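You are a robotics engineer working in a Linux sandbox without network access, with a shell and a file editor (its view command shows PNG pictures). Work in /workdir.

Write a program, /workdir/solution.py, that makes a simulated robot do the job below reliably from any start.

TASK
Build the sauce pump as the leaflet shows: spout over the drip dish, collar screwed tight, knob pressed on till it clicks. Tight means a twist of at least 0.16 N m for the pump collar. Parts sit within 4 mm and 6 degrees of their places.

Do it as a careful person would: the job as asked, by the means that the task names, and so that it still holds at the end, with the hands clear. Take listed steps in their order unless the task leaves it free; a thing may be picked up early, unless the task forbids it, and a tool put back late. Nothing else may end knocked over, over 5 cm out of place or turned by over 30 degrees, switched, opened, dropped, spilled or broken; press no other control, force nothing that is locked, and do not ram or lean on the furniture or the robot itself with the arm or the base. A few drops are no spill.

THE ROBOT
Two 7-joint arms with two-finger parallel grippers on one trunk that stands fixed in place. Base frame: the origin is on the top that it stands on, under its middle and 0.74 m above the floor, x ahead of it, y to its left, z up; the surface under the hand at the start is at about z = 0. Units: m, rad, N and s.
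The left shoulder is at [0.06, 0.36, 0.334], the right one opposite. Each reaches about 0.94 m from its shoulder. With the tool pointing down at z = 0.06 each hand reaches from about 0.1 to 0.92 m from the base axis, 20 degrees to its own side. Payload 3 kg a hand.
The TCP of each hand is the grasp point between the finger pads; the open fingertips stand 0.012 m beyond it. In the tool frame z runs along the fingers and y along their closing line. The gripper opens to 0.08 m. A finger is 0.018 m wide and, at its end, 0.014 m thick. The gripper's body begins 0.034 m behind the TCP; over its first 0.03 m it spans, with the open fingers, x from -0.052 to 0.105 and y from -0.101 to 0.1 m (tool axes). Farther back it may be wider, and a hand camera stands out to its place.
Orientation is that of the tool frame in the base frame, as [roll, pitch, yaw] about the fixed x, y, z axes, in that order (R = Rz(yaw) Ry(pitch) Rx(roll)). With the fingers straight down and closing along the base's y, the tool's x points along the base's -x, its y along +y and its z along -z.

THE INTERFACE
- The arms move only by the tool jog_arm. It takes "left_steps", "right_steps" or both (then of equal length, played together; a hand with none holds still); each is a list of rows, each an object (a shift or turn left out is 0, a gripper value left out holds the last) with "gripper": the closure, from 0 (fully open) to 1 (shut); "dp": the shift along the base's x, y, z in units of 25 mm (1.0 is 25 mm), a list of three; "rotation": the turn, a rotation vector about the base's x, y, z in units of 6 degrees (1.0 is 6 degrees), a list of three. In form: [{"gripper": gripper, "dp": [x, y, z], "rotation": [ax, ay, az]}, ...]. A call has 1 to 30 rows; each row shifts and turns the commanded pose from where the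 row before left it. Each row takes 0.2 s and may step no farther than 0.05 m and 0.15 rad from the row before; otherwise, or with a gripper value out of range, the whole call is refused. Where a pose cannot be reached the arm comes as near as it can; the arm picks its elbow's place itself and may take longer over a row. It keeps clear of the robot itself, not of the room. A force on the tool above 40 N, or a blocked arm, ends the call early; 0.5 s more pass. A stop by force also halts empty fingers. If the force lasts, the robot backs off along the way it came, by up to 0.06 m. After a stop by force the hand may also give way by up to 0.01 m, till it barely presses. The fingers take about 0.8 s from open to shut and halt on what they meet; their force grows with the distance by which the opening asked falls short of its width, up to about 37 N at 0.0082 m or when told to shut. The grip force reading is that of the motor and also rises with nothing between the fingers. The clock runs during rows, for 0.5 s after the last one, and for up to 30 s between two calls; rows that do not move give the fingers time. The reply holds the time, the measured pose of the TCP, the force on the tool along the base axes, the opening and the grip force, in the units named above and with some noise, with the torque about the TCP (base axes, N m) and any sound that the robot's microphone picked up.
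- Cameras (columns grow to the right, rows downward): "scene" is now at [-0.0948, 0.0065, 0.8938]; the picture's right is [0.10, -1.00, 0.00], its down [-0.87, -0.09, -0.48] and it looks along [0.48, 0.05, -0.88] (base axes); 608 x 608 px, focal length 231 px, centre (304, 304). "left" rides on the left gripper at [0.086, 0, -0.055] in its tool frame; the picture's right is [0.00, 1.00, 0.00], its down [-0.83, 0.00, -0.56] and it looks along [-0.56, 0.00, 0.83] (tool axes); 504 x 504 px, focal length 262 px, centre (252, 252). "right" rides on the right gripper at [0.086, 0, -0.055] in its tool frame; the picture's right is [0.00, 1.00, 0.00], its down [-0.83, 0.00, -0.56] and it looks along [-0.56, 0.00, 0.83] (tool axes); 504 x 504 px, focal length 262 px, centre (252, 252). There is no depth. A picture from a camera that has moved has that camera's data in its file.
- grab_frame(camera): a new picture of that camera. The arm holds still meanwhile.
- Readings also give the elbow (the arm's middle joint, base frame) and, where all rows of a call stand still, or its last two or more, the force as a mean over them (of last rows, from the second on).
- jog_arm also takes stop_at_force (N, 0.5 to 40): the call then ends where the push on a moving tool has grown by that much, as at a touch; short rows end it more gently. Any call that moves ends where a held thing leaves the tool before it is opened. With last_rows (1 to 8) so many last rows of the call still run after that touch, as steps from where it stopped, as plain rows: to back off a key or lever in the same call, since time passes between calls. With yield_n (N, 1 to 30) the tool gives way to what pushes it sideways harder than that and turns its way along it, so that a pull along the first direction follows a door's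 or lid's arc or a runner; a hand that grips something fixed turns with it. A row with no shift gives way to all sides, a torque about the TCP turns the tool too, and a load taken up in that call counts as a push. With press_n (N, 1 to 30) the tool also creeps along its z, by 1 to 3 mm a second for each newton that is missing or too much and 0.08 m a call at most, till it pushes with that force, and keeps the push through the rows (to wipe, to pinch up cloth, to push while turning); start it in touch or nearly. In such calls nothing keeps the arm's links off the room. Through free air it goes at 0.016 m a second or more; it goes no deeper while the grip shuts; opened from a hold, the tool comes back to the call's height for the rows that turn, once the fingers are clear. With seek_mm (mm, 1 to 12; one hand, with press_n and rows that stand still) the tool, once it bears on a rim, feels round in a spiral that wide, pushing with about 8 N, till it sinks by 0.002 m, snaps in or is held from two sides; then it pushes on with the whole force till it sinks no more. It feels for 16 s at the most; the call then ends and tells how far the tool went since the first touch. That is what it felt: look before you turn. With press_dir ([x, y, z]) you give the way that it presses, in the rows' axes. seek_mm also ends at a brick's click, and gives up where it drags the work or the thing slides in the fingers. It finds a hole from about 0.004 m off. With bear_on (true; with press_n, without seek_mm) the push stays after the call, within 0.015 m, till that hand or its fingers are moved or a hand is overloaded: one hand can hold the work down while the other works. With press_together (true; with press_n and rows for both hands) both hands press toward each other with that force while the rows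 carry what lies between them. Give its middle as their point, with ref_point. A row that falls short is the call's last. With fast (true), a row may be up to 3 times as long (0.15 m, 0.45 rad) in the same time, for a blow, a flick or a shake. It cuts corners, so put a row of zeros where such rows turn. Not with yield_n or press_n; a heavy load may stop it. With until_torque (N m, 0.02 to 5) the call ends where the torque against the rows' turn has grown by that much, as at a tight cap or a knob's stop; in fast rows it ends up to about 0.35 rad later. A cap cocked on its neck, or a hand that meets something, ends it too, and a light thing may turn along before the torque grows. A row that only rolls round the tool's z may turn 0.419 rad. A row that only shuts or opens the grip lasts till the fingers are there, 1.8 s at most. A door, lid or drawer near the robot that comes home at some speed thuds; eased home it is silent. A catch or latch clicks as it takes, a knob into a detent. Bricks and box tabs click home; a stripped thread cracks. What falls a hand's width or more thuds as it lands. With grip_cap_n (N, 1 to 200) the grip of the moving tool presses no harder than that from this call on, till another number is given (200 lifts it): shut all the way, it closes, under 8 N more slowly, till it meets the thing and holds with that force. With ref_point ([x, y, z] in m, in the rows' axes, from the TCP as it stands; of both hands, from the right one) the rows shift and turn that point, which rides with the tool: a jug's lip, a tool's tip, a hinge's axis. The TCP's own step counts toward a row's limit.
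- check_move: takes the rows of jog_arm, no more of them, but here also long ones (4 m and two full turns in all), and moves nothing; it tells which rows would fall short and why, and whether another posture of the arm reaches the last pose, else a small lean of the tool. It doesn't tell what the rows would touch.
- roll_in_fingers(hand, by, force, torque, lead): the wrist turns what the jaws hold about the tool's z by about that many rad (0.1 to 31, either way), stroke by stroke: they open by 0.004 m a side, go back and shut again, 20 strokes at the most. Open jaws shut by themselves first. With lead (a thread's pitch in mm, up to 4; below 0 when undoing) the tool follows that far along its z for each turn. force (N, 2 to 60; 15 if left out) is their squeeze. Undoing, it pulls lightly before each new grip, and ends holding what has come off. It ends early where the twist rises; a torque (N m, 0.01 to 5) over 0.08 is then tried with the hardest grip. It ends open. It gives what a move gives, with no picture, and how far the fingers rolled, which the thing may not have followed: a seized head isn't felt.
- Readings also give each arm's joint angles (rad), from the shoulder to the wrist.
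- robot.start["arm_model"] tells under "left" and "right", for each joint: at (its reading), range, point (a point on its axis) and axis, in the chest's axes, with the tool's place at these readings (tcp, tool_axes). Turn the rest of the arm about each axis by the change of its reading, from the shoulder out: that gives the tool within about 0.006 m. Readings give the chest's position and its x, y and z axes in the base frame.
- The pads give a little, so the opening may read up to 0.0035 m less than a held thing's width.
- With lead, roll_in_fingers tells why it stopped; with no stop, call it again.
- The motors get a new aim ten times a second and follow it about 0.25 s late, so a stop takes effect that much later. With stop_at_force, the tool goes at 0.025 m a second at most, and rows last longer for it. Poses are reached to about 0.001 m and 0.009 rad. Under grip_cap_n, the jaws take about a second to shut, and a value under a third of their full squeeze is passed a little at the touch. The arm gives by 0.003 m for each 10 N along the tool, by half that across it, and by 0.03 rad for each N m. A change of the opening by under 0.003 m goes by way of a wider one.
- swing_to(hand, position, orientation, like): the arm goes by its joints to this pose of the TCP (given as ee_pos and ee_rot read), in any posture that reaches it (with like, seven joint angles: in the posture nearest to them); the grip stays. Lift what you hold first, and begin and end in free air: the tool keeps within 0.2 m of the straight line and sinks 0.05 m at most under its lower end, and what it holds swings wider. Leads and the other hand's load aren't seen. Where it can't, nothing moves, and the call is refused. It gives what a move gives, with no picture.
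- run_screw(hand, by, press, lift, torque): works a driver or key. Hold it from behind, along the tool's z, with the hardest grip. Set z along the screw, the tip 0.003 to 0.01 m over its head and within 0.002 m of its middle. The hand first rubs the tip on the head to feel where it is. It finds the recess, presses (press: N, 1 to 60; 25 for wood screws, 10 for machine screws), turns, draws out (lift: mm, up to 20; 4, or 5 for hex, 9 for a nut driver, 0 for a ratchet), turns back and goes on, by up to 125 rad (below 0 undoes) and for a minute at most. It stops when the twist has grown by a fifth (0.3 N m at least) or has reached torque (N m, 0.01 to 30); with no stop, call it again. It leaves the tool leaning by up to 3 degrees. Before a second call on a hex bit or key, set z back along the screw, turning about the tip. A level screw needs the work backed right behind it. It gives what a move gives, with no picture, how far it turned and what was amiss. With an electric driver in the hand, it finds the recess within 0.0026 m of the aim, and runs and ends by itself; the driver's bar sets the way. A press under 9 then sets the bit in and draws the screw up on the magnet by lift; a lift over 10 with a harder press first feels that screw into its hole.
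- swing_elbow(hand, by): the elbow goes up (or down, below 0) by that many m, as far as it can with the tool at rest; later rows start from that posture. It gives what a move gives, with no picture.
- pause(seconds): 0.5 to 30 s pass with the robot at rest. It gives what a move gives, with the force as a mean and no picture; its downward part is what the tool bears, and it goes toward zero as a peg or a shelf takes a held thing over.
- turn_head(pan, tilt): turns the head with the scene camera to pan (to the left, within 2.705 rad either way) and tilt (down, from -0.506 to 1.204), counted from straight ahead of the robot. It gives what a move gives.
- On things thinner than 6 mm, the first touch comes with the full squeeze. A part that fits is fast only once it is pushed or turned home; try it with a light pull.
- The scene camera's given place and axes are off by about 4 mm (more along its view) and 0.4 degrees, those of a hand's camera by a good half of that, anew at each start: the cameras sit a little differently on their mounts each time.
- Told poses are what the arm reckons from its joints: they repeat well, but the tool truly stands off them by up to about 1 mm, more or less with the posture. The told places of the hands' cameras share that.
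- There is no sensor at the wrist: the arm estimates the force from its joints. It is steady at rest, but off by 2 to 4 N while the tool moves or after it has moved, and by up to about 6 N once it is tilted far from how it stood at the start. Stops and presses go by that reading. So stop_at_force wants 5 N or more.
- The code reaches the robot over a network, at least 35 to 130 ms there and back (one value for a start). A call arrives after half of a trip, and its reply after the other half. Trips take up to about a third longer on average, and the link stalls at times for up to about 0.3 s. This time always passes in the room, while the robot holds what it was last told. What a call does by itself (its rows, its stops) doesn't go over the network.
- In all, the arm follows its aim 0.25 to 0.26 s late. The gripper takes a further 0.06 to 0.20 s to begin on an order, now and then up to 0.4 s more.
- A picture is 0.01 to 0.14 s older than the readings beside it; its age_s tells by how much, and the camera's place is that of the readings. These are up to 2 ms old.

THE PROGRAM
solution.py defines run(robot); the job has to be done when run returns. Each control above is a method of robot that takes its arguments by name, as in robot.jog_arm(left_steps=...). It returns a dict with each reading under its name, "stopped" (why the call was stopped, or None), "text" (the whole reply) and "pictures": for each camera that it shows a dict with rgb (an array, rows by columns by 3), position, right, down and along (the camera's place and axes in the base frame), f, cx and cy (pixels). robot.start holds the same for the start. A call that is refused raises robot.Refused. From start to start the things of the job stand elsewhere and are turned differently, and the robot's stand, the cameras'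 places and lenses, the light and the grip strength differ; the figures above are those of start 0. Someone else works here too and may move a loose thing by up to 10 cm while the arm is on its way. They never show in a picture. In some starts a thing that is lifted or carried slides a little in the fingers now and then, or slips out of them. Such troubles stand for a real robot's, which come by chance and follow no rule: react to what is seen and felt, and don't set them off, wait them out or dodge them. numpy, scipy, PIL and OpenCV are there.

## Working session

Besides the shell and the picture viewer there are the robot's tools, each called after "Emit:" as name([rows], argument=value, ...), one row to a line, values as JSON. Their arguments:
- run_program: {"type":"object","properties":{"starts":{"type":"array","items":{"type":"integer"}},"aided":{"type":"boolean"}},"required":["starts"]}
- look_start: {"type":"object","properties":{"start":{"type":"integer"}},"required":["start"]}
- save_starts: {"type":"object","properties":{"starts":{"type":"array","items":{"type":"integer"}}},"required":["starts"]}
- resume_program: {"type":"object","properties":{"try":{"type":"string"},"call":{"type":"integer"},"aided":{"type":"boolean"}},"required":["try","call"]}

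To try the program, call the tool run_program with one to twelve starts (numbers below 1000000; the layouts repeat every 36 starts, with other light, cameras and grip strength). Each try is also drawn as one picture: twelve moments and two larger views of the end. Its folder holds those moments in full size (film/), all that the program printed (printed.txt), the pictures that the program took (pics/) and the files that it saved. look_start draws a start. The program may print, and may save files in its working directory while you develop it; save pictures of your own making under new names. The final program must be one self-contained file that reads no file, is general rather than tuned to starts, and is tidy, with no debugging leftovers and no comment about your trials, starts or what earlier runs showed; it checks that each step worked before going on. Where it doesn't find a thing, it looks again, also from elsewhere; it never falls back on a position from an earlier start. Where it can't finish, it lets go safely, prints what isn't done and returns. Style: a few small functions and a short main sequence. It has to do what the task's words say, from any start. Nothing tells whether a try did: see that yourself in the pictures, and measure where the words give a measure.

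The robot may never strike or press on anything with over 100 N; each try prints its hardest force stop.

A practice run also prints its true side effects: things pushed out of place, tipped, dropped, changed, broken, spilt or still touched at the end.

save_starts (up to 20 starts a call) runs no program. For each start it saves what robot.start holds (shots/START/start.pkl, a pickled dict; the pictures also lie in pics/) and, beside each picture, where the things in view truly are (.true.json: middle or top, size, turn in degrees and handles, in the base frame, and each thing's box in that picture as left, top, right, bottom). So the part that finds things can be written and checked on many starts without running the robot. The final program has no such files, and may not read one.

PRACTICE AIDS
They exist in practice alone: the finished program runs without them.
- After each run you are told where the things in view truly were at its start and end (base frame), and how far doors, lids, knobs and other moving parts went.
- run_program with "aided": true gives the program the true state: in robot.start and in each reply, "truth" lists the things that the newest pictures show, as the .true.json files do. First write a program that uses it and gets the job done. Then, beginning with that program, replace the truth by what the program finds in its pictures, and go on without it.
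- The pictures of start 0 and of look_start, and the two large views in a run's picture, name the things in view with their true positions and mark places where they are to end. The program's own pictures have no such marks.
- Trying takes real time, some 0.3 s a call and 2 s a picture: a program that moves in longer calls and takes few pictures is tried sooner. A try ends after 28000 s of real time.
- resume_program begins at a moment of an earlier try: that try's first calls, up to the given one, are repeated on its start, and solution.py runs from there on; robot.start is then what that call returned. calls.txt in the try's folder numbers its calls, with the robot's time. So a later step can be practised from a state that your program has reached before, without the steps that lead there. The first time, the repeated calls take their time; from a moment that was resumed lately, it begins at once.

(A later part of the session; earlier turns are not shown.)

```bash
cd /workdir && cat src/shape.py src/things.py src/see.py
```

```text
# ---------------------------------------------------------------- shapes

def ring(r, z, x=0, y=0, n=28):
    a = np.arange(n) * 2 * np.pi / n
    return np.stack([x + r * np.cos(a), y + r * np.sin(a), np.full(n, z)], 1)


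def rect(a, b, z, x=0, y=0):
    return np.array([[x + a, y + b, z], [x - a, y + b, z], [x - a, y - b, z], [x + a, y - b, z]], float)


def rounded(a, b, z, r):
    return np.vstack([ring(r, z, x, y, 12) for x, y, _ in rect(a - r, b - r, 0)])


def drum(r, z0, z1, x=0, y=0):
    return np.vstack([ring(r, z0, x, y), ring(r, z1, x, y)])


def block(a, b, z0, z1, x=0, y=0):
    return np.vstack([rect(a, b, z0, x, y), rect(a, b, z1, x, y)])


def pipe(r, *joints):
    """Straight round pieces from joint to joint, each joint given as x and z."""
    joints = np.insert(np.array(joints, float), 1, 0, axis=1)
    return [carry(shift(a) @ turn(Y * np.arctan2(way[0], way[2])), drum(r, 0, norm(way))[::2])
            for a, way in zip(joints, np.diff(joints, axis=0))]


def edge_samples(a, b, face, other, sharp, pitch):
    """Rows of point, direction, both face normals, sharpness and length along one edge."""
    length = norm(b - a)
    n = int(length / pitch) + 1
    return [[*(a + (b - a) * (i + .5) / n), *((b - a) / length), *face, *other, sharp, length / n] for i in range(n)]


def hull_edges(hull, pitch):
    rows = []
    for f, k in np.argwhere(hull.neighbors > np.arange(len(hull.neighbors))[:, None]):
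        face, other = hull.equations[[f, hull.neighbors[f, k]], :3]
        if face @ other < .9999:
            rows += edge_samples(*hull.points[np.delete(hull.simplices[f], k)], face, other, face @ other < .75, pitch)
    return rows


def hull_planes(hull):
    return np.unique(np.float32(hull.equations.round(6)), axis=0)


class Shape:
    """A thing's form in mm. The eye meets its convex solids, pipes, loops and a hollow; the arm meets its bulk."""

    def __init__(self, solids=(), pipes=(), loops=(), hollow=(), bulk=None, pitch=6):
        solids, pipes = ([ConvexHull(piece / 1000) for piece in group] for group in (solids, pipes))
        bulk = [ConvexHull(piece / 1000) for piece in bulk] if bulk else solids + pipes
        pitch /= 1000
        self.planes = [hull_planes(h) for h in bulk]
        self.opaque = self.planes if hollow else [hull_planes(h) for h in solids]
        self.pieces, self.corners = [h.points for h in {*solids, *pipes, *bulk}], np.vstack([h.points for h in bulk])
        self.half = np.ptp(self.corners, axis=0) / 2
        self.middle = self.corners.min(0) + self.half
        self.radius = norm(self.corners - self.middle, axis=1).max()
        skin = np.vstack([self.corners] + [np.array(hull_edges(h, pitch))[:, :3] for h in bulk])
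        self.skin = np.float32(skin[np.unique(skin // pitch, axis=0, return_index=True)[1]])
        rows = [row for h in solids for row in hull_edges(h, pitch)]
        rows += [row for h in pipes for row in hull_edges(h, pitch) if not row[12]]
        for a, b in zip(*hollow):
            rows += edge_samples(a / 1000, b / 1000, Z, Z, True, pitch)
        for points, face in [*loops, *((points, Z) for points in hollow)]:
            for a, b in zip(points / 1000, np.roll(points, 1, 0) / 1000):
                rows += edge_samples(a, b, face, face, True, pitch)
        self.edges = np.array(rows)

    def distance(self, points, enough=.03):
        """Lower bound of each point's distance from the bulk; negative inside."""
        rows = np.ascontiguousarray(points.reshape(-1, 3).T, np.float32)
        out = (np.abs(rows - np.float32(self.middle[:, None])) - np.float32(self.half[:, None])).max(0)
        near = rows[:, out < enough]
        out[out < enough] = np.min([(p[:, :3] @ near + p[:, 3:]).max(0) for p in self.planes], 0)
        return out.reshape(points.shape[:-1])

    def room(self, poses, other, T):
        """Distance from this shape, at each of the poses, to another shape at pose T."""
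        local = np.float32(inv(T) @ poses).reshape(-1, 4, 4)
        out = other.distance(spot(local, self.middle), self.radius + .03) - self.radius
        near = np.flatnonzero(out < .03)
        for part in (near[i:i + 40] for i in range(0, len(near), 40)):
            out[part] = np.minimum(other.distance(carry(local[part], self.skin)).min(-1),
                                   self.distance(carry(inv(local[part]), other.skin)).min(-1))
        return out.reshape(poses.shape[:-2])

    def lowest(self, T):
        return (T[..., 2, :3] @ self.corners.T).min(-1) + T[..., 2, 3]

    def hides(self, points, eye):
        """Which points have a solid between them and the eye."""
        hidden = np.zeros(len(points), bool)
        for p in self.opaque:
            near, far = points @ p[:, :3].T + p[:, 3] + .0004, p[:, :3] @ eye + p[:, 3] + .0004
            cut = near / (near - far + 1e-12)
            enter = np.where(near > 0, np.where(far < 0, cut, 2), 0).max(1)
            leave = np.where((near <= 0) & (far > 0), cut, 1).min(1)
            hidden |= enter < leave
        return hidden

    def outline(self, eye):
        """Visible edge points seen from the eye, with each edge's direction and length."""
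        e = self.edges
        ray = unit(eye - e[:, :3])
        front, back = (ray * e[:, 6:9]).sum(1) >= 0, (ray * e[:, 9:12]).sum(1) >= 0
        keep = np.flatnonzero(np.where(e[:, 12] > 0, front | back, front != back))
        keep = keep[~self.hides(e[keep, :3], eye)]
        e, ray = e[keep], ray[keep]
        along = np.where(e[:, 12:13] > 0, e[:, 3:6], unit(np.cross(ray, e[:, 6:9] + e[:, 9:12])))
        return e[:, :3], along, e[:, 13] * norm(np.cross(e[:, 3:6], ray), axis=1)


@lru_cache(None)
def gripper(opening, seen=False):
    """The hand in its tool frame with the fingers that many mm apart, or as much of it as its camera sees."""
    w = opening / 2
    fingers = [piece * [1, side, 1] for side in (1, -1) for piece in (
        block(9, 7, -7, 12, 0, w + 7), np.vstack([rect(9.5, 5, -4, 0, w + 9), block(10.5, 8, -35, -22, 0, w + 19)]))]
    if seen:
        return Shape([piece * [1.12, 1, 1] + Z for piece in fingers] + [block(24, 103, -112, -33)], pitch=99)
    camera = np.vstack([block(5, 8, -97, -87, 30), block(19, 16, -82, -47, 95)])
    return Shape(fingers + [block(21, 103, -112, -34), block(12, 17, -81, -43, -40), camera,
                            block(57, 92, -158, -112, -12), drum(46, -200, -112)[::2]], pitch=8)


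PAD = np.array([[-9, 48.7, -4.7], [-9, 40.5, -4.5], [-9, 40.5, 1.2], [0, 37, 6.8],
                [9, 38.7, 9.9], [9, 49.5, 10.2], [9, 49.6, -3.9]])
PADS = Shape(loops=[(PAD * [1, side, 1], X) for side in (1, -1)], bulk=[block(9, 50, -6, 12)], pitch=1.5)  # fully open
TRUNK = Shape([drum(50, 0, 60), block(85, 28, 50, 112, -5), np.vstack([ring(20, 110), ring(50, 900, -40)])[::2]]
              + [piece for y in (360, -360) for piece in (
                  drum(60, 0, 280, 60, y), np.vstack([ring(72, 0, 60, y), rect(85, 97, 0, -10, y), ring(60, 140, 60, y),
                                                      rect(70, 55, 140, -10, y)]))], pitch=25)


# ---------------------------------------------------------------- the things of the job

def both(piece, axis):
    return [piece, piece * (1 - 2 * axis)]


SHAPES = {
    "leaflet": Shape([np.array([[x, y, z] for y in (-210, 210) for x, z in ((-94, 0), (-91, 0), (41, 265), (44, 265))])],
                     bulk=[np.vstack([rect(95, 211, 0), rect(28, 211, 267, 69)])], pitch=20),
    "board": Shape([block(99.8, 104.7, 0, 6.5)], bulk=[block(100, 105, 0, 8)], pitch=10),
    "cup": Shape([drum(24, 8, 46.5)], loops=[(ring(17.7, 46.5), Z)], bulk=[drum(24, 8, 48)]),
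    "peg": Shape([drum(7.4, 8, 27.5)], pitch=4),
    "press": Shape([block(49.2, 119, 0, 17.5), *both(drum(5, 17.5, 102, 0, 100)[::2], Y)],
                   bulk=[block(50, 120, 0, 24), *both(drum(7, 20, 102, 0, 100)[::2], Y)], pitch=10),
    "stand": Shape([block(98.3, 68.4, 0, 13, 29), block(63.2, 32.3, 13, 98.1)],
                   loops=[(rect(61.5, 30.5, 98.1), Z), (ring(28, 17, 97.5), Z)],
                   bulk=[block(100, 70, 0, 15, 29), drum(29, 13, 18, 97.5)[::2], block(64, 33, 13, 100)], pitch=8),
    "jar": Shape([np.vstack([rounded(57.7, 26.4, .3, 4), rounded(59.8, 28.9, 114.7, 4)])],
                 hollow=[rect(54.5, 23.5, 3), rect(56.7, 26.2, 114.8)],
                 bulk=[*both(np.vstack([rect(55, 1.5, 0, 0, 25), rect(57, 1.4, 115, 0, 27.6)]), Y), block(55, 24, 0, 3),
                       *both(np.vstack([rect(1.5, 24, 0, 56), rect(1.5, 26.5, 115, 58.3)]), X)], pitch=7),
    "body": Shape([drum(16.7, 0, 139.5), block(61.9, 29, 103, 106)], loops=[(ring(14.4, 139.5), Z)],
                  pipes=pipe(4.8, (52, 106), (52, 122), (58, 128), (92, 128), (98, 122), (98, 110)) + both(block(4, 23, 95, 103, 50), X)),
    "ball": Shape([np.vstack([ring(8 * np.cos(a), 8 + 8 * np.sin(a), n=16) for a in np.linspace(-1.4, 1.4, 9)])]),
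    "spring": Shape([drum(12.8, 0, 75)], pitch=4),
    "plunger": Shape([drum(14.2, 0, 14.5), drum(5.6, 14.5, 91), drum(3.5, 91, 103.5)], pitch=4),
    "collar": Shape([drum(23.1, 0, 17.5)], loops=[(ring(6.9, 17.5), Z), (ring(18, 0), -Z)]),
    "knob": Shape([drum(11, 0, 13), np.vstack([ring(11, 13), drum(19, 15.4, 24.2), ring(10, 28.4), ring(3, 29)])],
                  loops=[(ring(5, 0), -Z)]),
}
SHAPES["second board"] = SHAPES["board"]
SHAPES["unseen"] = Shape([block(350, 700, 0, 150, 400), np.vstack([rect(160, 450, 0, 540), rect(110, 450, 275, 590)])], pitch=50)
WIRE = np.array([(11.8 * np.cos(2 * np.pi * t), 11.8 * np.sin(2 * np.pi * t), np.interp(t, [0, 1, 11, 12], [1.2, 3.6, 71.4, 73.8]))
                 for t in np.linspace(0, 12, 241)]) / 1000  # the middle line of the spring's wire
PARTS = ("jar", "body", "ball", "spring", "plunger", "collar", "knob")
FIXTURES = ("leaflet", "board", "second board", "press", "stand")
BENEATH = ("board", "second board", "cup", "peg")
ALL, HALF, ONE = np.arange(0, 360, 8), np.arange(0, 180, 8), np.zeros(1)
UPRIGHT = (0, 0, ONE)
LOOKS = {  # colour, a point of that colour in mm, least score, and the ways it rests: tilts about x and y, turns on the table
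    "leaflet": ("plain", (-60, 0, 66), .4, [(0, 0, np.arange(-36, 37, 4))]),
    "board": ("blue", (0, 0, 8), .3, [(0, 0, HALF)]),
    "second board": ("blue", (0, 0, 8), .3, [(0, 0, HALF)]),
    "press": ("green", (0, 0, 15), .3, [(0, 0, HALF)]),
    "stand": ("plain", (0, 0, 70), .4, [(0, 0, ALL)]),
    "jar": ("plain", (0, 0, 60), .36, [(0, 0, HALF), (91, 0, ALL), (0, 91, ALL), (180, 0, HALF)]),
    "body": ("plain", (0, 0, 100), .33, [(0, 0, ALL), (83, 0, ALL), (-83, 0, ALL), (0, -66, ALL), (0, -143, ALL), (180, 0, ALL)]),
    "cup": ("blue", (0, 22, 46), .4, [UPRIGHT]),
    "knob": ("green", (0, 0, 18), .3, [UPRIGHT, (180, 0, ONE), (62, 0, ALL[::3]), (90, 0, ALL[::3])]),
    "collar": ("plain", (0, 0, 9), .36, [UPRIGHT, (180, 0, ONE), (90, 0, ALL[::2])]),
    "plunger": ("plain", (0, 0, 8), .26, [UPRIGHT, (96, 0, ALL), (25, 0, ALL[::3]), (55, 0, ALL[::2])]),
    "spring": ("striped", (0, 0, 37), .17, [UPRIGHT, (90, 0, HALF), (25, 0, ALL[::3]), (55, 0, ALL[::2])]),
    "ball": ("plain", (0, 0, 8), .09, [UPRIGHT]),
    "peg": ("blue", (0, 0, 27), .42, [UPRIGHT]),
}


# ---------------------------------------------------------------- seeing

LENS = shift([.0857, 0, -.0546]) @ spin(Y, -34) @ spin(Z, 90)


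def blur(image, sigma):
    return cv2.GaussianBlur(image, (0, 0), sigma)


def morph(image, operation, size):
    return cv2.morphologyEx(np.float32(image), operation, cv2.getStructuringElement(cv2.MORPH_ELLIPSE, (size, size)))


def sample(image, uv):
    """Image values at rows of pixel places; zero outside the picture."""
    out = cv2.remap(image, uv.reshape(-1, uv.shape[-2], 2).astype(np.float32) - .5, None, cv2.INTER_LINEAR)
    return out.reshape(uv.shape[:-1] + image.shape[2:])


def edge_map(rgb):
    """Strength and direction of the edges, the direction as a doubled angle."""
    tone = blur(np.log(rgb.astype(np.float32) + 25), .6)
    gx, gy = (cv2.Scharr(tone, -1, *d) / 32 for d in ((1, 0), (0, 1)))
    field = np.dstack([(gy * gy - gx * gx).sum(2), -2 * (gx * gy).sum(2)])
    energy = (gx * gx + gy * gy).sum(2)
    return field / (.5 * energy + blur(energy, 2) + .0015)[..., None]


def colour_mask(rgb, colour):
    """Pixels that are striped, blue, green or plain (steel, white, black); print on orange cloth doesn't count."""
    r, g, b = np.moveaxis(blur(rgb.astype(np.float32), .7) + 12, 2, 0)
    blue, green = (b > 1.2 * r) & (b > 1.05 * g), (g > 1.2 * r) & (g > 1.15 * b)
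    wood = (r > 1.45 * b) & (r < 1.6 * g)
    warmth, redness = (np.median(np.append(ratio[wood], usual)) for ratio, usual in ((r / b, 2), (r / g, 1.3)))
    cloth = morph(morph(r > 1.25 * redness * g, cv2.MORPH_OPEN, 5), cv2.MORPH_CLOSE, 25) > 0
    if colour == "striped":
        stripes = morph(g, cv2.MORPH_CLOSE, 7) > 1.15 * morph(g, cv2.MORPH_OPEN, 7) + 1
        return morph(morph(stripes & ~cloth, cv2.MORPH_CLOSE, 7), cv2.MORPH_OPEN, 9)
    mask = {"blue": blue, "green": green, "plain": ~(blue | green | cloth | (r > .74 * warmth * b))}[colour]
    return morph(morph(mask, cv2.MORPH_OPEN, 3), cv2.MORPH_CLOSE, 9)


def agreement(edges, way):
    """How well sampled edges agree with these directions, from -1 to 1."""
    u, v = way[..., 0], way[..., 1]
    return (edges[..., 0] * (u * u - v * v) + 2 * edges[..., 1] * u * v) / (u * u + v * v + 1e-9)


class View:
    """One picture of a hand's camera, with the hand that is in front of it."""

    def __init__(self, picture, arm):
        self.arm, self.rgb, self.edges = arm, picture["rgb"], edge_map(picture["rgb"])
        self.told = frame(picture["position"], [picture[k] for k in ("right", "down", "along")])
        self.f, self.centre = picture["f"], np.array([picture["cx"], picture["cy"]])
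        self.tool = self.told @ inv(LENS)
        self.screens = [(gripper(round(1000 * arm.opening), seen=True), self.tool)]

    @lru_cache(40)
    def stencil(self, colour):
        """The same view, showing only what has this colour."""
        view = copy(self)
        view.rgb = np.dstack([blur(np.float32(200) * colour_mask(self.rgb, colour), 1.2)] * 3)
        view.edges = edge_map(view.rgb + 200)
        return view

    @property
    def T(self):
        return self.told @ self.arm.mount

    def project(self, local):
        return self.centre + self.f * local[..., :2] / np.maximum(local[..., 2:], 1e-3)

    def pixels(self, points):
        return self.project(carry(inv(self.T), points))

    def shows(self, points, others=()):
        """Which points lie in the picture and are not behind the hand or the other things."""
        seen = (np.abs(self.pixels(points) - self.centre) < self.centre - 4).all(-1)
        for shape, T in [*self.screens, *others]:
            own = carry(inv(T), np.vstack([points, self.T[:3, 3]]))
            own, eye = own[:-1], own[-1]
            way = eye - own
            reach = np.clip(((shape.middle - own) * way).sum(1) / (way * way).sum(1), 0, 1)
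            near = seen & (norm(own + reach[:, None] * way - shape.middle, axis=1) < shape.radius)
            if near.any():
                seen[near] = ~shape.hides(own[near], eye)
        return seen

    def outline(self, shape, T, others, steps):
        """Visible edge points of a shape, their normals and lengths in pixels, and the agreement across them."""
        points, along, length = shape.outline(spot(inv(T), self.T[:3, 3]))
        seen = self.shows(carry(T, points), others)
        if not seen.any():
            return np.zeros((0, 3)), np.zeros((0, 2)), np.zeros(0), np.zeros((0, len(steps)))
        points, ahead = carry(T, points[seen]), carry(T, points[seen] + 1e-4 * along[seen])
        uv = self.pixels(points)
        way = unit(self.pixels(ahead) - uv)
        normal = way[:, ::-1] * [1, -1]
        profile = agreement(sample(self.edges, uv[:, None] + steps[:, None] * normal[:, None]), way[:, None])
        return points, normal, length[seen] * self.f / norm(points - self.T[:3, 3], axis=1), profile

    def offsets(self, shape, T, others, reach):
        """Per edge point: pixels to the nearest fitting edge, a weight, and the effect of moving the point."""
        steps = np.arange(-2 * reach - 1, 2 * reach + 1.1, .5)
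        points, normal, length, profile = self.outline(shape, T, others, steps)
        lower, mid, upper = profile[:, :-2], profile[:, 1:-1], profile[:, 2:]
        merit = mid * (mid >= np.maximum(lower, upper)) * np.exp(-.5 * (steps[1:-1] / reach) ** 2)
        pick = np.arange(len(points)), merit.argmax(1)
        bend = np.maximum(2 * mid[pick] - lower[pick] - upper[pick], 1e-6)
        offset = steps[1:-1][pick[1]] + np.clip(.25 * (upper[pick] - lower[pick]) / bend, -.5, .5)
        p = carry(inv(self.T), points)
        slope = np.column_stack([normal, -(normal * p[:, :2]).sum(1) / p[:, 2]]) * self.f / p[:, 2:]
        return points, offset, np.maximum(merit[pick], 0) * np.minimum(length, 8) / 8, slope @ self.T[:3, :3].T


def lever(points, slope, hub):
    """Effect on each edge point of shifts, and of turns about a hub."""
    return np.hstack([slope, np.cross(points - hub, slope)])


def fit(shape, T, views, others, slack, first_reach, axes=np.eye(4), hub=None, start=None):
    """Pull a shape's outline onto the pictures' edges; slack is how far pose T may be off along the axes."""
    hub, P, A = shape.middle if hub is None else hub, T if start is None else start, np.kron(np.eye(2), axes[:3, :3])
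    stiff = A @ np.diag(1 / np.square(slack)) @ A.T
    for reach in np.geomspace(first_reach, 1, 8):
        H, g = stiff.copy(), stiff @ gap(P @ shift(hub), T @ shift(hub))
        for view in views:
            points, offset, weight, slope = view.offsets(shape, P, others, reach)
            J = lever(points, slope, spot(P, hub))
            H, g = H + (J.T * weight) @ J, g + (J.T * weight) @ offset
        P = nudged(P, np.linalg.solve(H, g), hub)
    return P


def matched(shape, T, views, others):
    """How many pixels of the visible outline lie on fitting edges, and how many there are; doubled lines count once."""
    good = size = 0
    for view in views:
        points, normal, length, profile = view.outline(shape, T, others, np.array([-.6, 0, .6]))
        apart = (view.pixels(points)[:, None] - view.pixels(points)) @ [1, 1j] / (normal @ [1, 1j])
        length = length / ((np.abs(apart.real) < 2.5) & (np.abs(apart.imag) <= length / 2)).sum(1)
        good, size = good + profile.max(1) @ length, size + length.sum()
    return good, size


def support(shape, T, views, others):
    """Mean agreement of the pictures' edges with the visible outline."""
    good, size = matched(shape, T, views, others)
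    return good / (size + 30)
```

```bash
cd /workdir && cat src/find.py; cat t42.py; cat ev2.py; cat ed.py; cat lg
```

```text
# ---------------------------------------------------------------- finding

FLAT, LOOSE = (.02, .02, .0003, .002, .002, .2), (.01, .01, .003, .1, .1, .3)  # how far a pose may be off, in m and rad
SNUG = (.0008, .0008, .0003, .001, .001, .008)
SIGHTS = unit(np.array([ring(np.sqrt(1 - z * z), z, n=233)[89 * i % 233] for i, z in enumerate(np.linspace(-1, 1, 233))]))


def covered(view, items, margin=0):
    """Mask of the pixels that these shapes cover, grown by a margin."""
    mask = np.zeros(view.rgb.shape[:2], np.uint8)
    for shape, T in items:
        for piece in shape.pieces:
            local = carry(inv(view.T) @ T, piece)
            if (local[:, 2] > .005).sum() > 2:
                cv2.fillConvexPoly(mask, cv2.convexHull(view.project(local[local[:, 2] > .005]).astype(np.int32)), 1)
    return cv2.dilate(mask, np.ones((2 * margin + 1,) * 2)) > 0


def unexplained(view, name, things):
    """Mask of the pixels that show neither the robot nor another thing that is known."""
    known = [(SHAPES[n], T) for n, T in things.items() if n != name and (name in FIXTURES or n not in BENEATH)]
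    return ~covered(view, [*view.screens, (TRUNK, np.eye(4)), *known], 1)


@lru_cache(None)
def sketches(shape):
    """For each line of sight, some points of the outline and then a point just beside each along its edge."""
    found = []
    for sight in SIGHTS:
        points, along, length = shape.outline(shape.middle + .35 * sight)
        pick = np.searchsorted(np.cumsum(length), np.linspace(.01, .99, 44) * length.sum())
        found.append(np.vstack([points[pick], points[pick] + .002 * along[pick]]))
    return np.array(found, np.float32)


def rough_scores(shape, poses, views, fields):
    """For each pose, how well its outline agrees with the spread edges in all views that show it."""
    total, seen = np.zeros((2, len(poses)))
    for view, field in zip(views, fields):
        inside = np.flatnonzero((np.abs(view.pixels(spot(poses, shape.middle)) / view.centre - 1) < 1 + shape.radius).all(1))
        for part in (inside[i:i + 2000] for i in range(0, len(inside), 2000)):
            local = (inv(view.T) @ poses[part]).astype(np.float32)
            sight = (spot(local, shape.middle)[:, None] @ local[:, :3, :3])[:, 0] @ -SIGHTS.T
            uv = view.project(carry(local, sketches(shape)[sight.argmax(1)]))
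            found = sample(field, uv[:, :44])
            total[part] += agreement(found, uv[:, 44:] - uv[:, :44]).mean(1)
            seen[part] += found[..., 2].mean(1)
    return total / (seen + .8)


def spread_edges(views, mask, step):
    """Mean edge field of some versions of one view, spread by about a step, with the mask as third layer."""
    fields = [blur(view.edges * mask[..., None], 430 * step) for view in views]
    return np.dstack([np.mean([f / (norm(f, axis=2, keepdims=True) + .0012 / step) for f in fields], 0), mask])


def floor_height(things, places):
    """Height of the table or board under each place."""
    on = [(np.abs(carry(inv(T), places)[..., :2]) < SHAPES[n].half[:2]).all(-1) for n, T in things.items() if "board" in n]
    return .008 * np.any([np.zeros(places.shape[:-1], bool)] + on, 0)


def air(name, poses, things):
    """How far a part at each pose is above the nearest level, table or board, that lies under it."""
    gaps = SHAPES[name].lowest(poses)[..., None] - floor_height(things, carry(poses, SHAPES[name].corners))
    return np.take_along_axis(gaps, np.abs(gaps).argmin(-1)[..., None], -1)[..., 0]


def resting_poses(name, stencils, masks, things, step):
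    """Poses all over the table, in the ways it rests, at which most views show the thing's colour."""
    shape, (_, core, _, attitudes) = SHAPES[name], LOOKS[name]
    table = np.mgrid[-.06:.7:step, -.66:.85:step, 0:1].T
    if name not in FIXTURES:
        table[..., 2] = floor_height(things, table)
    poses, apart = [], [cv2.distanceTransform(np.uint8(s.rgb[..., 0] < 100), cv2.DIST_L2, 3) for s in stencils]
    for roll, pitch, turns in attitudes:
        attitude = spin(X, roll) @ spin(Y, pitch) @ shift(-np.divide(core, 1000))
        places, votes = table - Z * shape.lowest(attitude), 0
        for view, mask, distance in zip(stencils, masks, apart):
            uv = view.pixels(places)
            votes += (sample(mask, uv) > .9) * np.where(sample(distance, uv) < 1 + 160 * shape.radius, 1, -1)
        poses.append((shift(places[votes > 0])[:, None] @ spin(Z, turns) @ attitude).reshape(-1, 4, 4))
    return np.concatenate(poses)


def varied(shape, poses, score, apart, count):
    """The best few poses that differ from each other, with a leaning toward different ways of resting."""
    marks, score, best = carry(poses, shape.middle + np.diag(shape.half)), score * (score > .05), []
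    while len(best) < count and score.any():
        best.append(k := score.argmax())
        score *= (norm(marks - marks[k], axis=2).max(1) > apart) * (1 - .08 * (poses[:, 2, :3] @ poses[k, 2, :3] > .9))
    return poses[best]


def guesses(name, views, things, step):
    """The likeliest few poses of a thing, at first resting flat and then shaken about."""
    shape, stencils, free = SHAPES[name], [view.stencil(LOOKS[name][0]) for view in views], name in PARTS
    masks = [np.float32(unexplained(view, name, things)) for view in views]
    fields = [spread_edges(pair, m, step) for *pair, m in zip(stencils, telling(name, views), masks)]
    poses = resting_poses(name, stencils, masks, things, step)
    poses = varied(shape, poses, rough_scores(shape, poses, views, fields), 3 * step, 20 if free else 12)
    if not len(poses):
        return poses
    for size in (1, 1, .6, .4, .3):
        steps = RANDOM.normal(0, size, (80, len(poses), 6)) * [step, step, .003 * free, .12 * free, .12 * free, .08]
        tried = np.concatenate([poses[None], nudged(poses, steps, shape.middle)])
        score = rough_scores(shape, tried.reshape(-1, 4, 4), views, fields).reshape(tried.shape[:2])
        score -= 20 * np.maximum(np.abs(air(name, tried, things) - .002) - .003, 0) if free else 0
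        poses = tried[score.argmax(0), range(len(poses))]
    return varied(shape, poses, score.max(0), step / 2, 20 if free else 6)


def contrast(name, T, stencils, things):
    """How much of the thing's colour there is inside its outline, and how little just outside."""
    inside, outside = [[100]], [[0] * 20]
    for view in stencils:
        free, (own, rim, halo) = unexplained(view, name, things), (covered(view, [(SHAPES[name], T)], m) for m in (0, 2, 8))
        inside.append(view.rgb[own & free, 0])
        outside.append(view.rgb[halo & ~rim & free, 0])
    return (np.concatenate(inside).mean() / 200) ** .5 * (1 - np.concatenate(outside).mean() / 250) ** (2 * (name in PARTS))


def glint(T, views, things):
    """How much brighter than its rim the middle of a ball at pose T is, summed over the views that show it."""
    middle, total = spot(T, SHAPES["ball"].middle), 0
    for view in views:
        rings = np.array([middle + ring(r, 0) @ view.T[:3, :3].T for r in (.0008, .002, .0035, .0065)])
        red = sample(np.float32(view.rgb[..., 0]), view.pixels(rings))
        if view.shows(middle[None], placed(things, "ball"))[0]:
            total += np.clip(red[:3].max() / (np.percentile(red[3], 70) + 10) - 1, 0, .6)
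    return total


def ridge(view, T, height, radii):
    """How much brighter the first of some rings round the axis of pose T is than the others; sizes in mm."""
    uv = view.pixels(carry(T, np.array([ring(r, height) for r in radii]) / 1000))
    tone = sample(np.log(np.float32(view.rgb).mean(2) + 15), uv + np.mgrid[-4:4.1:.5, -4:4.1:.5].T.reshape(-1, 1, 1, 2))
    return np.percentile(tone[:, 0] - tone[:, 1:].max(1), 30, axis=1).max()


def telling(name, views):
    """The versions of the views whose edges tell most about the thing."""
    return [view.stencil(LOOKS[name][0]) for view in views] if name == "spring" else views


def placed(things, *but):
    return [(SHAPES[name], T) for name, T in things.items() if name not in but]


def rating(name, T, views, things):
    """How well a thing at pose T explains the pictures' edges and colours."""
    views = [view for view in views if view.shows(carry(T, SHAPES[name].corners)).any()]
    edges = support(SHAPES[name], T, telling(name, views), placed(things, name))
    return edges * contrast(name, T, [view.stencil(LOOKS[name][0]) for view in views], things)


def rested(name, T, things):
    """The pose set down on the table or a board, if it is close to that."""
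    shape = SHAPES[name]
    if name not in PARTS or name == "ball":
        T = shift(spot(T, shape.middle)) @ spin(Z, heading(T)) @ shift(-shape.middle)
    height = air(name, T, things) if name in PARTS else T[2, 3]
    return shift(-Z * height) @ T if abs(height) < .005 else T


def search(name, views, things):
    """Poses at which the thing may be, the likeliest first."""
    shape, step, found = SHAPES[name], np.clip(SHAPES[name].radius / 13, .004, .016), []
    for T in guesses(name, views, things, step):
        near = [view for view in views if view.shows(carry(T, shape.corners)).any()]
        T = fit(shape, T, telling(name, near), placed(things, name), LOOSE if name in PARTS else FLAT, 2 + 300 * step)
        score = rating(name, T, near, things) * (glint(T, near, things) if name == "ball" else 1)
        sunk = max(0, -air(name, T, things) - .003) * (name in PARTS)
        buried = name in PARTS and any(shape.room(T[None], *thing) < -.005 for thing in placed(things, name, *BENEATH))
        if score > LOOKS[name][2] and not buried:
            extent = matched(shape, T, near, placed(things, name))[1] ** (.25 * (name == "jar"))
            found.append((score * extent * (1 - .3 / len(near) - 40 * sunk), rested(name, T, things)))
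    return [T for _, T in sorted(found, key=lambda f: -f[0])]


def wire_scores(poses, view, edges):
    """For each pose of the spring, how well the edges run along its wire, and not beside it."""
    local = carry(np.float32(inv(view.T) @ poses), np.float32(WIRE))
    uv = view.project(local)
    way = np.gradient(uv, axis=1)
    across, length = unit(way)[..., ::-1] * [1, -1] * view.f * .0012 / local[..., 2:], norm(way, axis=-1)
    found = sum(k * sample(edges, uv + s * across) for s, k in ((-1.8, -.3), (-.9, .4), (0, .2), (.9, .4), (1.8, -.3)))
    return (agreement(found, way) * length).sum(1) / length.sum(1)


def trace_spring(view, posed, steps):
    """Shake steps from the spring's supposed pose, and its turn about itself, until its wire fits the picture best."""
    edges = blur(view.edges, .7)
    merit = lambda s: wire_scores(posed(s[:, :6]) @ spin(Z, 90 * s[:, 6]), view, edges) - .004 * (s[:, :6] ** 2).sum(1)
    steps = np.column_stack([steps, RANDOM.uniform(0, 4, len(steps))])
    steps = steps[np.argsort(-merit(steps))[:50]]
    for size in np.geomspace(.3, .04, 16):
        tried = steps + RANDOM.normal(0, size, (40, *steps.shape)) * np.linspace(0, 1.5, 40)[:, None, None]
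        score = merit(tried.reshape(-1, 7)).reshape(40, -1)
        steps = tried[score.argmax(0), range(len(steps))][np.argsort(-score.max(0))[:3 + len(steps) * 3 // 4]]
    return posed(steps[0, :6])


def unspun(name, P, T):
    """Pose P of a round thing, turned about itself to be most like pose T."""
    R = inv(P) @ T
    if name == "ball":
        return shift(spot(P, SHAPES[name].middle) - spot(T, SHAPES[name].middle)) @ T
    return P @ turn(Z * np.arctan2(R[1, 0] - R[0, 1], R[0, 0] + R[1, 1])) if name in PARTS[2:] else P


def refit(name, T, views, things, tight, loose, axes=np.eye(4), hub=None):
    """Fit a thing that should be at pose T; a pose farther off is taken only where it fits clearly better."""
    shape, others = SHAPES[name], placed(things, name)
    hub = shape.middle if hub is None else hub
    scale = np.kron(np.eye(2), axes[:3, :3]) * loose
    posed = lambda steps: nudged(T, steps @ scale.T, hub)
    steps = RANDOM.normal(0, 1, (4000, 6)) * RANDOM.uniform(.2, 2, (4000, 1))
    if name == "spring":
        return unspun(name, trace_spring(views[-1], posed, steps), T)
    fields = [spread_edges([view], np.float32(~covered(view, view.screens, 1)), .006) for view in views]
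    starts = posed(steps[np.argsort(-rough_scores(shape, posed(steps), views, fields))[:6]])
    fits = [fit(shape, T, views, others, tight, 5, axes, hub)]
    fits += [fit(shape, T, views, others, loose, 5, axes, hub, P) for P in (T, *starts)]
    good, size = np.array([matched(shape, P, views, others) for P in fits]).T
    doubt = 6 * ((gap(T @ shift(hub), np.array(fits) @ shift(hub)) @ inv(scale).T) ** 2).sum(1)
    return unspun(name, fits[np.argmax(good - .5 * size - doubt + (.04 * size + 15) * (np.arange(len(fits)) == 0))], T)


def calibrate(arms, views, things):
    """Fit the cameras' mounts to the open finger pads and, together with their places, to the big flat things."""
    names, bare = [name for name in FIXTURES if name in things], [copy(view) for view in views]
    for view in bare:
        view.screens = []
    for reach in (7, 5, 3, 2, 2, 1.5, 1, 1):
        H = np.diag(np.r_[np.tile([.002] * 3 + [.004] * 3, 2), np.tile([.05, .05, .0002, .001, .001, .5], len(names))] ** -2.)
        g = H[:, :12] @ np.concatenate([gap(arm.mount, np.eye(4)) for arm in arms])
        sightings = [(view, None, view.offsets(PADS, view.tool, [], reach)) for view in bare]
        sightings += [(view, name, view.offsets(SHAPES[name], things[name], placed(things, name), min(reach, 3)))
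                      for view in views for name in names]
        for view, name, (points, offset, weight, slope) in sightings:
            J = np.zeros((len(points), len(H) // 6, 6))
            J[:, arms.index(view.arm)] = -lever(points, slope, view.T[:3, 3]) @ np.kron(np.eye(2), view.T[:3, :3])
            if name:
                J[:, 2 + names.index(name)] = lever(points, slope, things[name][:3, 3])
            J = J.reshape(len(points), len(H))
            H, g = H + (J.T * weight) @ J, g + (J.T * weight) @ offset
        steps = np.linalg.solve(H, g).reshape(-1, 6)
        for arm, step in zip(arms, steps):
            arm.mount = nudged(arm.mount, step)
        for name, step in zip(names, steps[2:]):
            things[name] = nudged(things[name], step * [1, 1, 0, 0, 0, 1])
exec(open('dev2.py').read())
P=pickle.load(open('probe.pkl','rb')); A=pickle.load(open('runs/038_start0/probe_out.pkl','rb'))
import collections,re
print(collections.Counter((h,re.sub(r'[-\d.]+','',a)[30:150]) for (h,_,_),a in zip(P,A)).most_common(14))
bad=np.array(['no clear' in a for a in A]); T=np.array([p[1] for p in P]); H=np.array([p[0] for p in P]); grp=np.repeat([0,1,2],[200,200,160])
room=gripper(80).room(T,TRUNK,np.eye(4))
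def dist(shape_pts):
    return TRUNK.distance(carry(T,shape_pts),.3).min(1)
sk=gripper(80).skin
F={'all':dist(sk),'fingers':dist(sk[sk[:,2]>-.034]),'body':dist(sk[(sk[:,2]<=-.034)&(sk[:,2]>-.112)&(sk[:,0]<.03)]),'camera':dist(sk[(sk[:,0]>.06)]),'rear':dist(sk[sk[:,2]<=-.112])}
for g in range(3):
    print('group',g,'barred',bad[grp==g].sum())
    for k,v in F.items(): print('  ',k,'barred max',np.sort(v[bad&(grp==g)])[-6:].round(3),'free min',np.sort(v[~bad&(grp==g)])[:6].round(3))
print([ (round(float(a),3),int(g)) for a,g in sorted(zip(F['all'][bad],grp[bad]))])
for lo,hi in((0,.01),(.01,.02),(.02,.03),(.03,.04),(.04,.06)): print(lo,hi,[(int((bad&m).sum()),int(m.sum())) for g in range(3) for m in [(grp==g)&(F['all']>=lo)&(F['all']<hi)]])
G=np.mgrid[-.08:.121:.01,-.11:.111:.01,-.22:.011:.01].reshape(3,-1).T
W=carry(T,G)
for sel,c,tops in((grp<2,(.06,-.36),(0,.05,.1,.14,.2,.33)),(grp==2,(0,0),(0,.05,.1,.15,.9))):
    left=bad&sel
    for it in range(6):
        best=(0,)
        for z0 in tops:
          for z1 in [t for t in tops if t>=z0]:
           for dx in(0,-.02,-.04):
            d=norm(W[sel]-np.stack([0*W[sel][...,0]+c[0]+dx,0*W[sel][...,0]+c[1],np.clip(W[sel][...,2],z0,z1)],-1),axis=-1)
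            r=d[~bad[sel]].min(0); n=(d[left[sel]]<r).sum(0); k=n.argmax()
            if n[k]>best[0]: best=(n[k],G[k],r[k],z0,z1,dx,d[:,k]<r[k])
        if not best[0]: break
        print(best[:6]); left[sel]&=~best[6]
    print('unexplained',left.sum())
# offline planner test on the fitted worlds with a teleporting robot
import os; os.environ['OMP_NUM_THREADS']=os.environ['OPENBLAS_NUM_THREADS']='1'
exec(open('dev2.py').read()); cv2.setNumThreads(1)
NS=[0]
Bench.barred=lambda *a: False
def swing(self,arm,a,b): arm.q=b; arm.told=arm.form(b)[0]; NS[0]+=1
Bench.swing=swing
def tele(arm,T): q,ok=arm.solve(T[None],arm.q[None],rounds=15); arm.q=q[0]; arm.told=T; return ok[0]
def deg(c): return round(float(np.degrees(np.arccos(np.clip(c,-1,1)))))
def plan_for(b,n):
    for k,j in enumerate(MARGINS):
        p=choose(b,n,j)
        if p: return p,k
    raise Trouble('NOGRASP')
for i in map(int,sys.argv[1:]):
    b=Bench(Fake(i)); W,M=pickle.load(open(f'fits/{i}.pkl','rb')); out=[]; t0=time.time()
    for a in b.arms: swing(b,a,0,PARK)
    b.things.update({n:rested(n,T,W) for n,T in W.items()})
    for n in PARTS:
        t1=time.time(); NS[0]=0; txt=n[:2]+':'
        if n in os.environ.get('ONLY',n):
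          try:
            (a,g,q),k=plan_for(b,n); b.travel(b.other(a),PARK); a.opening=g.opening/1000; b.travel(a,q); tele(a,g.tool); a.opening=g.grip.width/1000
            a.load=g.grip; del b.things[n]; tele(a,shift(.06*Z)@a.T); txt+=f"{a.hand[0]}{deg(-g.tool[2,2])}{'j'*k} c{g.cost:.1f}"
            if not g.grip.final:
                b.travel(a,offering(b,a)); b.things[n]=a.T@a.load.pose; txt+=f' PASS z{inv(g.grip.pose)[2,3]*1000:.0f} th{deg(-g.grip.pose[2,2])} lean{deg(b.things[n][2,2])} '; o=a
                (a,g,q),k=plan_for(b,n); a.opening=g.opening/1000; b.travel(a,q); tele(a,g.tool); a.opening=g.grip.width/1000
                a.load=g.grip; del b.things[n]; o.load=None; o.opening+=.011; tele(o,o.T@shift(-.07*Z)); b.travel(o,PARK); txt+=f"{a.hand[0]}{deg(-g.tool[2,2])}{'j'*k} c{g.cost:.1f}"
            c,goal,q2=set_down(b,a,a.load,*targets(b,n)); b.travel(a,q2); T=goal@inv(g.grip.pose); tele(a,T); a.load=None; a.opening+=.01; tele(a,T@shift(-.07*Z))
            txt+=f">{deg(-T[2,2])*int(np.sign(T[2,0]+1e-6))}+{c:.1f} s{NS[0]}"+(f' {time.time()-t1:.0f}s' if time.time()-t1>6 else '')
          except Trouble as e: txt+=f' TROUBLE {e}'; [swing(b,a,0,PARK) for a in b.arms]; [setattr(a,'load',None) for a in b.arms]
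          out.append(txt)
        b.things[n]=seat(SEATS[n].host,b.things[SEATS[n].host],SEATS[n].rest)
    print(i,f'{time.time()-t0:.0f}s',' | '.join(out),flush=True)
if sys.argv[1:] and "ev2" in sys.argv[0]: import resource; print("MB",resource.getrusage(0).ru_maxrss//1000)
def rep(f,old,new):
    s=open(f'/workdir/src/{f}.py').read(); assert s.count(old)==1,(f,old[:60],s.count(old)); open(f'/workdir/src/{f}.py','w').write(s.replace(old,new))
def between(f,a,b,new):
    s=open(f'/workdir/src/{f}.py').read(); i=s.index(a); j=s.index(b,i+1) if b else len(s); open(f'/workdir/src/{f}.py','w').write(s[:i]+new+s[j:])
#!/bin/bash
# lg run start from to [grep]
sed -e 's/stopped in row \([0-9]*\) ([a-z]* hand): the \([a-z]*\) .*\(now\|got\|one\)/STOP\1 \2/' -e "s/{'\([a-z_]*\)': /{\1 /" -e 's/stop_at_force/saf/; s/grip_cap_n/cap/; s/jog_arm/jog/; s/  */ /g; s/\[ /[/g; s/ \]/]/g; s/\(\.[0-9][0-9][0-9]\)[0-9]*/\1/g; s/\[0 0 0\]//; s/sight_/s_/' runs/*$1_start$2/full.txt | awk -v a=${3:-0} -v b=${4:-9999} '{ if ($0 ~ /^\[[0-9]+ /) n=substr($1,2)+0; if (n>=a && n<=b) print }' | grep -E "${5:-.}" | cut -c1-${W:-190}
```

```bash
cd /workdir && python3 t42.py 2>&1 | tail -40; W=200 ./lg 037 140 0 9999 'Mishap|refus|barred|choose|=====' | head -70
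```

```text
[((0, ''), 236), ((1, ''), 122), ((0, "w  (row : the arm would meet the robot's body; short by  m and  rad; another posture of the arm reaches the last pose)"), 64), ((1, 'ow  (row : joint ,  at its end ( is at the shoulder); short by  m and  rad; another posture of the arm reaches the last '), 34), ((1, "ow  (row : the arm would meet the robot's body; short by  m and  rad; another posture of the arm reaches the last pose)"), 32), ((0, 'w  (row : joint ,  at its end ( is at the shoulder); short by  m and  rad; another posture of the arm reaches the last p'), 22), ((0, "w  (row : the arm would meet the robot's body; short by  m and  rad; no clear posture reaches the last pose from here; i"), 10), ((0, 'w  (row : joint  at its end ( is at the shoulder); short by  m and  rad; another posture of the arm reaches the last pos'), 9), ((0, "w  (row : the arm would meet the robot's body; short by  m and  rad; no clear posture reaches the last pose from here)"), 7), ((1, 'ow  (row : joint ,  at its end ( is at the shoulder); short by  m and  rad; no clear posture reaches the last pose from '), 6), ((0, 'w  (row : the arm would meet the other arm; short by  m and  rad; another posture of the arm reaches the last pose)'), 5), ((1, 'ow  (row : joint  at its end ( is at the shoulder); short by  m and  rad; another posture of the arm reaches the last po'), 4), ((0, 'w  (row : joint ,  at its end ( is at the shoulder); short by  m and  rad; no clear posture reaches the last pose from h'), 4), ((0, 'w  (row : the arm would meet the other arm; short by  m and  rad; no clear posture reaches the last pose from here; it d'), 2)]
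group 0 barred 19
   all barred max [0.026 0.027 0.028 0.032 0.034 0.035] free min [0.004 0.004 0.004 0.013 0.014 0.015]
   fingers barred max [0.061 0.061 0.071 0.091 0.096 0.121] free min [0.038 0.04  0.04  0.047 0.047 0.048]
   body barred max [0.034 0.035 0.037 0.074 0.086 0.091] free min [0.004 0.017 0.019 0.022 0.025 0.028]
   camera barred max [0.128 0.13  0.134 0.14  0.142 0.147] free min [0.014 0.02  0.02  0.028 0.031 0.035]
   rear barred max [0.066 0.069 0.07  0.07  0.076 0.082] free min [0.004 0.004 0.013 0.015 0.019 0.02 ]
group 1 barred 8
   all barred max [0.016 0.016 0.019 0.02  0.021 0.031] free min [0.003 0.004 0.004 0.004 0.005 0.006]
   fingers barred max [0.033 0.041 0.051 0.054 0.095 0.111] free min [0.004 0.012 0.013 0.018 0.019 0.019]
   body barred max [0.016 0.019 0.021 0.031 0.059 0.072] free min [0.003 0.007 0.009 0.01  0.01  0.012]
   camera barred max [0.057 0.079 0.092 0.11  0.121 0.129] free min [0.004 0.005 0.006 0.007 0.024 0.028]
   rear barred max [0.019 0.025 0.042 0.053 0.071 0.074] free min [0.004 0.008 0.008 0.009 0.009 0.015]
group 2 barred 5
   all barred max [0.008 0.011 0.019 0.022 0.023] free min [0.003 0.004 0.004 0.005 0.005 0.005]
   fingers barred max [0.019 0.024 0.024 0.056 0.086] free min [0.003 0.005 0.007 0.009 0.01  0.013]
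   body barred max [0.008 0.022 0.026 0.031 0.086] free min [0.004 0.005 0.005 0.006 0.006 0.007]
   camera barred max [0.023 0.026 0.093 0.108 0.128] free min [0.006 0.007 0.008 0.012 0.013 0.015]
   rear barred max [0.011 0.018 0.027 0.042 0.071] free min [0.004 0.005 0.007 0.009 0.01  0.012]
[(-0.001, 0), (0.004, 0), (0.005, 0), (0.006, 0), (0.007, 0), (0.007, 0), (0.007, 0), (0.008, 2), (0.011, 2), (0.011, 0), (0.012, 1), (0.012, 1), (0.013, 0), (0.016, 1), (0.016, 1), (0.019, 2), (0.019, 0), (0.019, 1), (0.02, 1), (0.021, 1), (0.022, 2), (0.023, 0), (0.023, 2), (0.025, 0), (0.026, 0), (0.026, 0), (0.027, 0), (0.028, 0), (0.031, 1), (0.032, 0), (0.034, 0), (0.035, 0)]
0 0.01 [(6, 9), (0, 12), (1, 18)]
0.01 0.02 [(3, 10), (5, 11), (2, 31)]
0.02 0.03 [(6, 12), (2, 8), (2, 26)]
0.03 0.04 [(3, 26), (1, 12), (0, 20)]
0.04 0.06 [(0, 51), (0, 21), (0, 42)]
(np.int64(13), array([ 0.01, -0.01, -0.09]), np.float64(0.19599545882299066), 0, 0.14, -0.02)
(np.int64(6), array([ 0.  ,  0.09, -0.02]), np.float64(0.13030422902238825), 0, 0.1, -0.02)
(np.int64(4), array([ 0.11,  0.  , -0.06]), np.float64(0.11406258522573885), 0, 0.1, 0)
(np.int64(3), array([-0.01, -0.08, -0.03]), np.float64(0.12140315072124423), 0, 0.1, 0)
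(np.int64(1), array([-0.08,  0.04, -0.18]), np.float64(0.18641866706896898), 0, 0, 0)
unexplained 0
(np.int64(1), array([-0.05,  0.1 , -0.22]), np.float64(0.20526777810790509), 0, 0, 0)
(np.int64(1), array([-0.03,  0.11,  0.01]), np.float64(0.066708668311253), 0.1, 0.1, 0)
unexplained 3
[1 1.8] ===== install jar
[23 34.4] choose jar 0.003 0.7s ('left', 'axis', array([-0.25, -0.24, -0.94]), 'open', 76, 'final', 1.03)
[47 111.3] ===== install body
[47 111.3] choose body 0.003 0.5s ('right', 'axis', array([-0., 0., -1.]), 'open', 53, 'final', 0.53)
[69 154.3] ===== install ball
[69 154.3] choose ball 0.003 1.1s ('right', 'axis', array([0., 0., -1.]), 'open', 34, 'final', 0.79)
[92 191.0] ===== install spring
[92 191.0] choose spring 0.003 0.8s ('left', 'axis', array([-0.22, -0.38, -0.9]), 'open', 44, 'final', 2.42)
[102 202.8] Mishap: a move was refused: it found no way there; nothing moved.
[104 207.3] barred left [-0.22 -0.38 -0.9]
[104 207.3] barred left [-0.18 -0.6 -0.78]
[104 207.3] barred left [-0.22 -0.38 -0.9]
[104 207.3] barred left [-0.22 -0.38 -0.9]
[104 207.3] barred left [-0.18 -0.6 -0.78]
[104 207.3] barred left [-0.18 -0.6 -0.78]
[104 207.3] barred left [-0.12 -0.79 -0.6]
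[104 207.3] choose spring 0.003 0.9s None
[104 207.3] barred left [-0.1 -0.37 -0.92]
[104 207.3] barred left [-0.09 -0.37 -0.92]
[104 207.3] barred left [-0.08 -0.37 -0.92]
[104 207.3] barred left [-0.09 -0.37 -0.92]
[104 207.3] barred left [-0.1 -0.37 -0.92]
[104 207.3] barred left [-0.09 -0.37 -0.92]
[104 207.3] barred left [-0.11 -0.37 -0.92]
[104 207.3] barred left [-0.11 -0.37 -0.92]
[104 207.3] barred left [-0.09 -0.37 -0.92]
[104 207.3] choose spring 0.002 8.1s None
[104 207.3] barred left [-0.12 -0.37 -0.92]
[104 207.3] barred left [-0.12 -0.37 -0.92]
[104 207.3] barred left [-0.08 -0.37 -0.92]
[104 207.3] barred left [-0.09 -0.38 -0.92]
[104 207.3] barred left [-0.09 -0.37 -0.92]
[104 207.3] barred left [-0.1 -0.37 -0.92]
[104 207.3] barred left [-0.1 -0.37 -0.92]
[104 207.3] barred left [-0.1 -0.4 -0.91]
[104 207.3] barred left [-0.09 -0.37 -0.92]
[104 207.3] choose spring 0.000 8.5s None
[104 207.3] barred left [-0.13 -0.37 -0.92]
[104 207.3] barred left [-0.11 -0.37 -0.92]
[104 207.3] barred left [-0.1 -0.37 -0.92]
[104 207.3] barred left [-0.09 -0.37 -0.92]
[104 207.3] barred left [-0.1 -0.37 -0.92]
[104 207.3] barred left [-0.1 -0.37 -0.92]
[104 207.3] barred left [-0.09 -0.37 -0.92]
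[104 207.3] barred left [-0.1 -0.37 -0.92]
[104 207.3] barred left [-0.09 -0.37 -0.92]
[104 207.3] choose spring -0.002 9.0s ('right', 'axis', array([-0.12, -0.37, -0.92]), 'open', 44, 'final', 3.02)
[115 250.4] Mishap: a move was refused: it found no way there; nothing moved.
[147 297.7] choose spring 0.003 0.5s None
[147 297.7] choose spring 0.002 7.2s ('left', 'axis', array([-0.11, -0.5 , -0.86]), 'open', 44, 'final', 2.81)
[156 330.8] Mishap: a move was refused: it found no way there; nothing moved.
[189 375.1] choose spring 0.003 0.5s ('right', 'axis', array([-0.02, 0.24, -0.97]), 'open', 44, 'PASS', 2.22)
[207 420.1] choose spring 0.003 1.1s ('left', 'axis', array([-0.25, -0.11, -0.96]), 'open', 44, 'final', 1.11)
[232 468.0] Mishap: the spring isn't seen in its place.
[313 616.7] Mishap: the spring can't be found.
[394 781.9] Mishap: the spring can't be found.
[471 954.3] Mishap: the spring can't be found.
[550 1109.4] Mishap: the spring can't be found.
[625 1266.1] Mishap: the spring can't be found.
```

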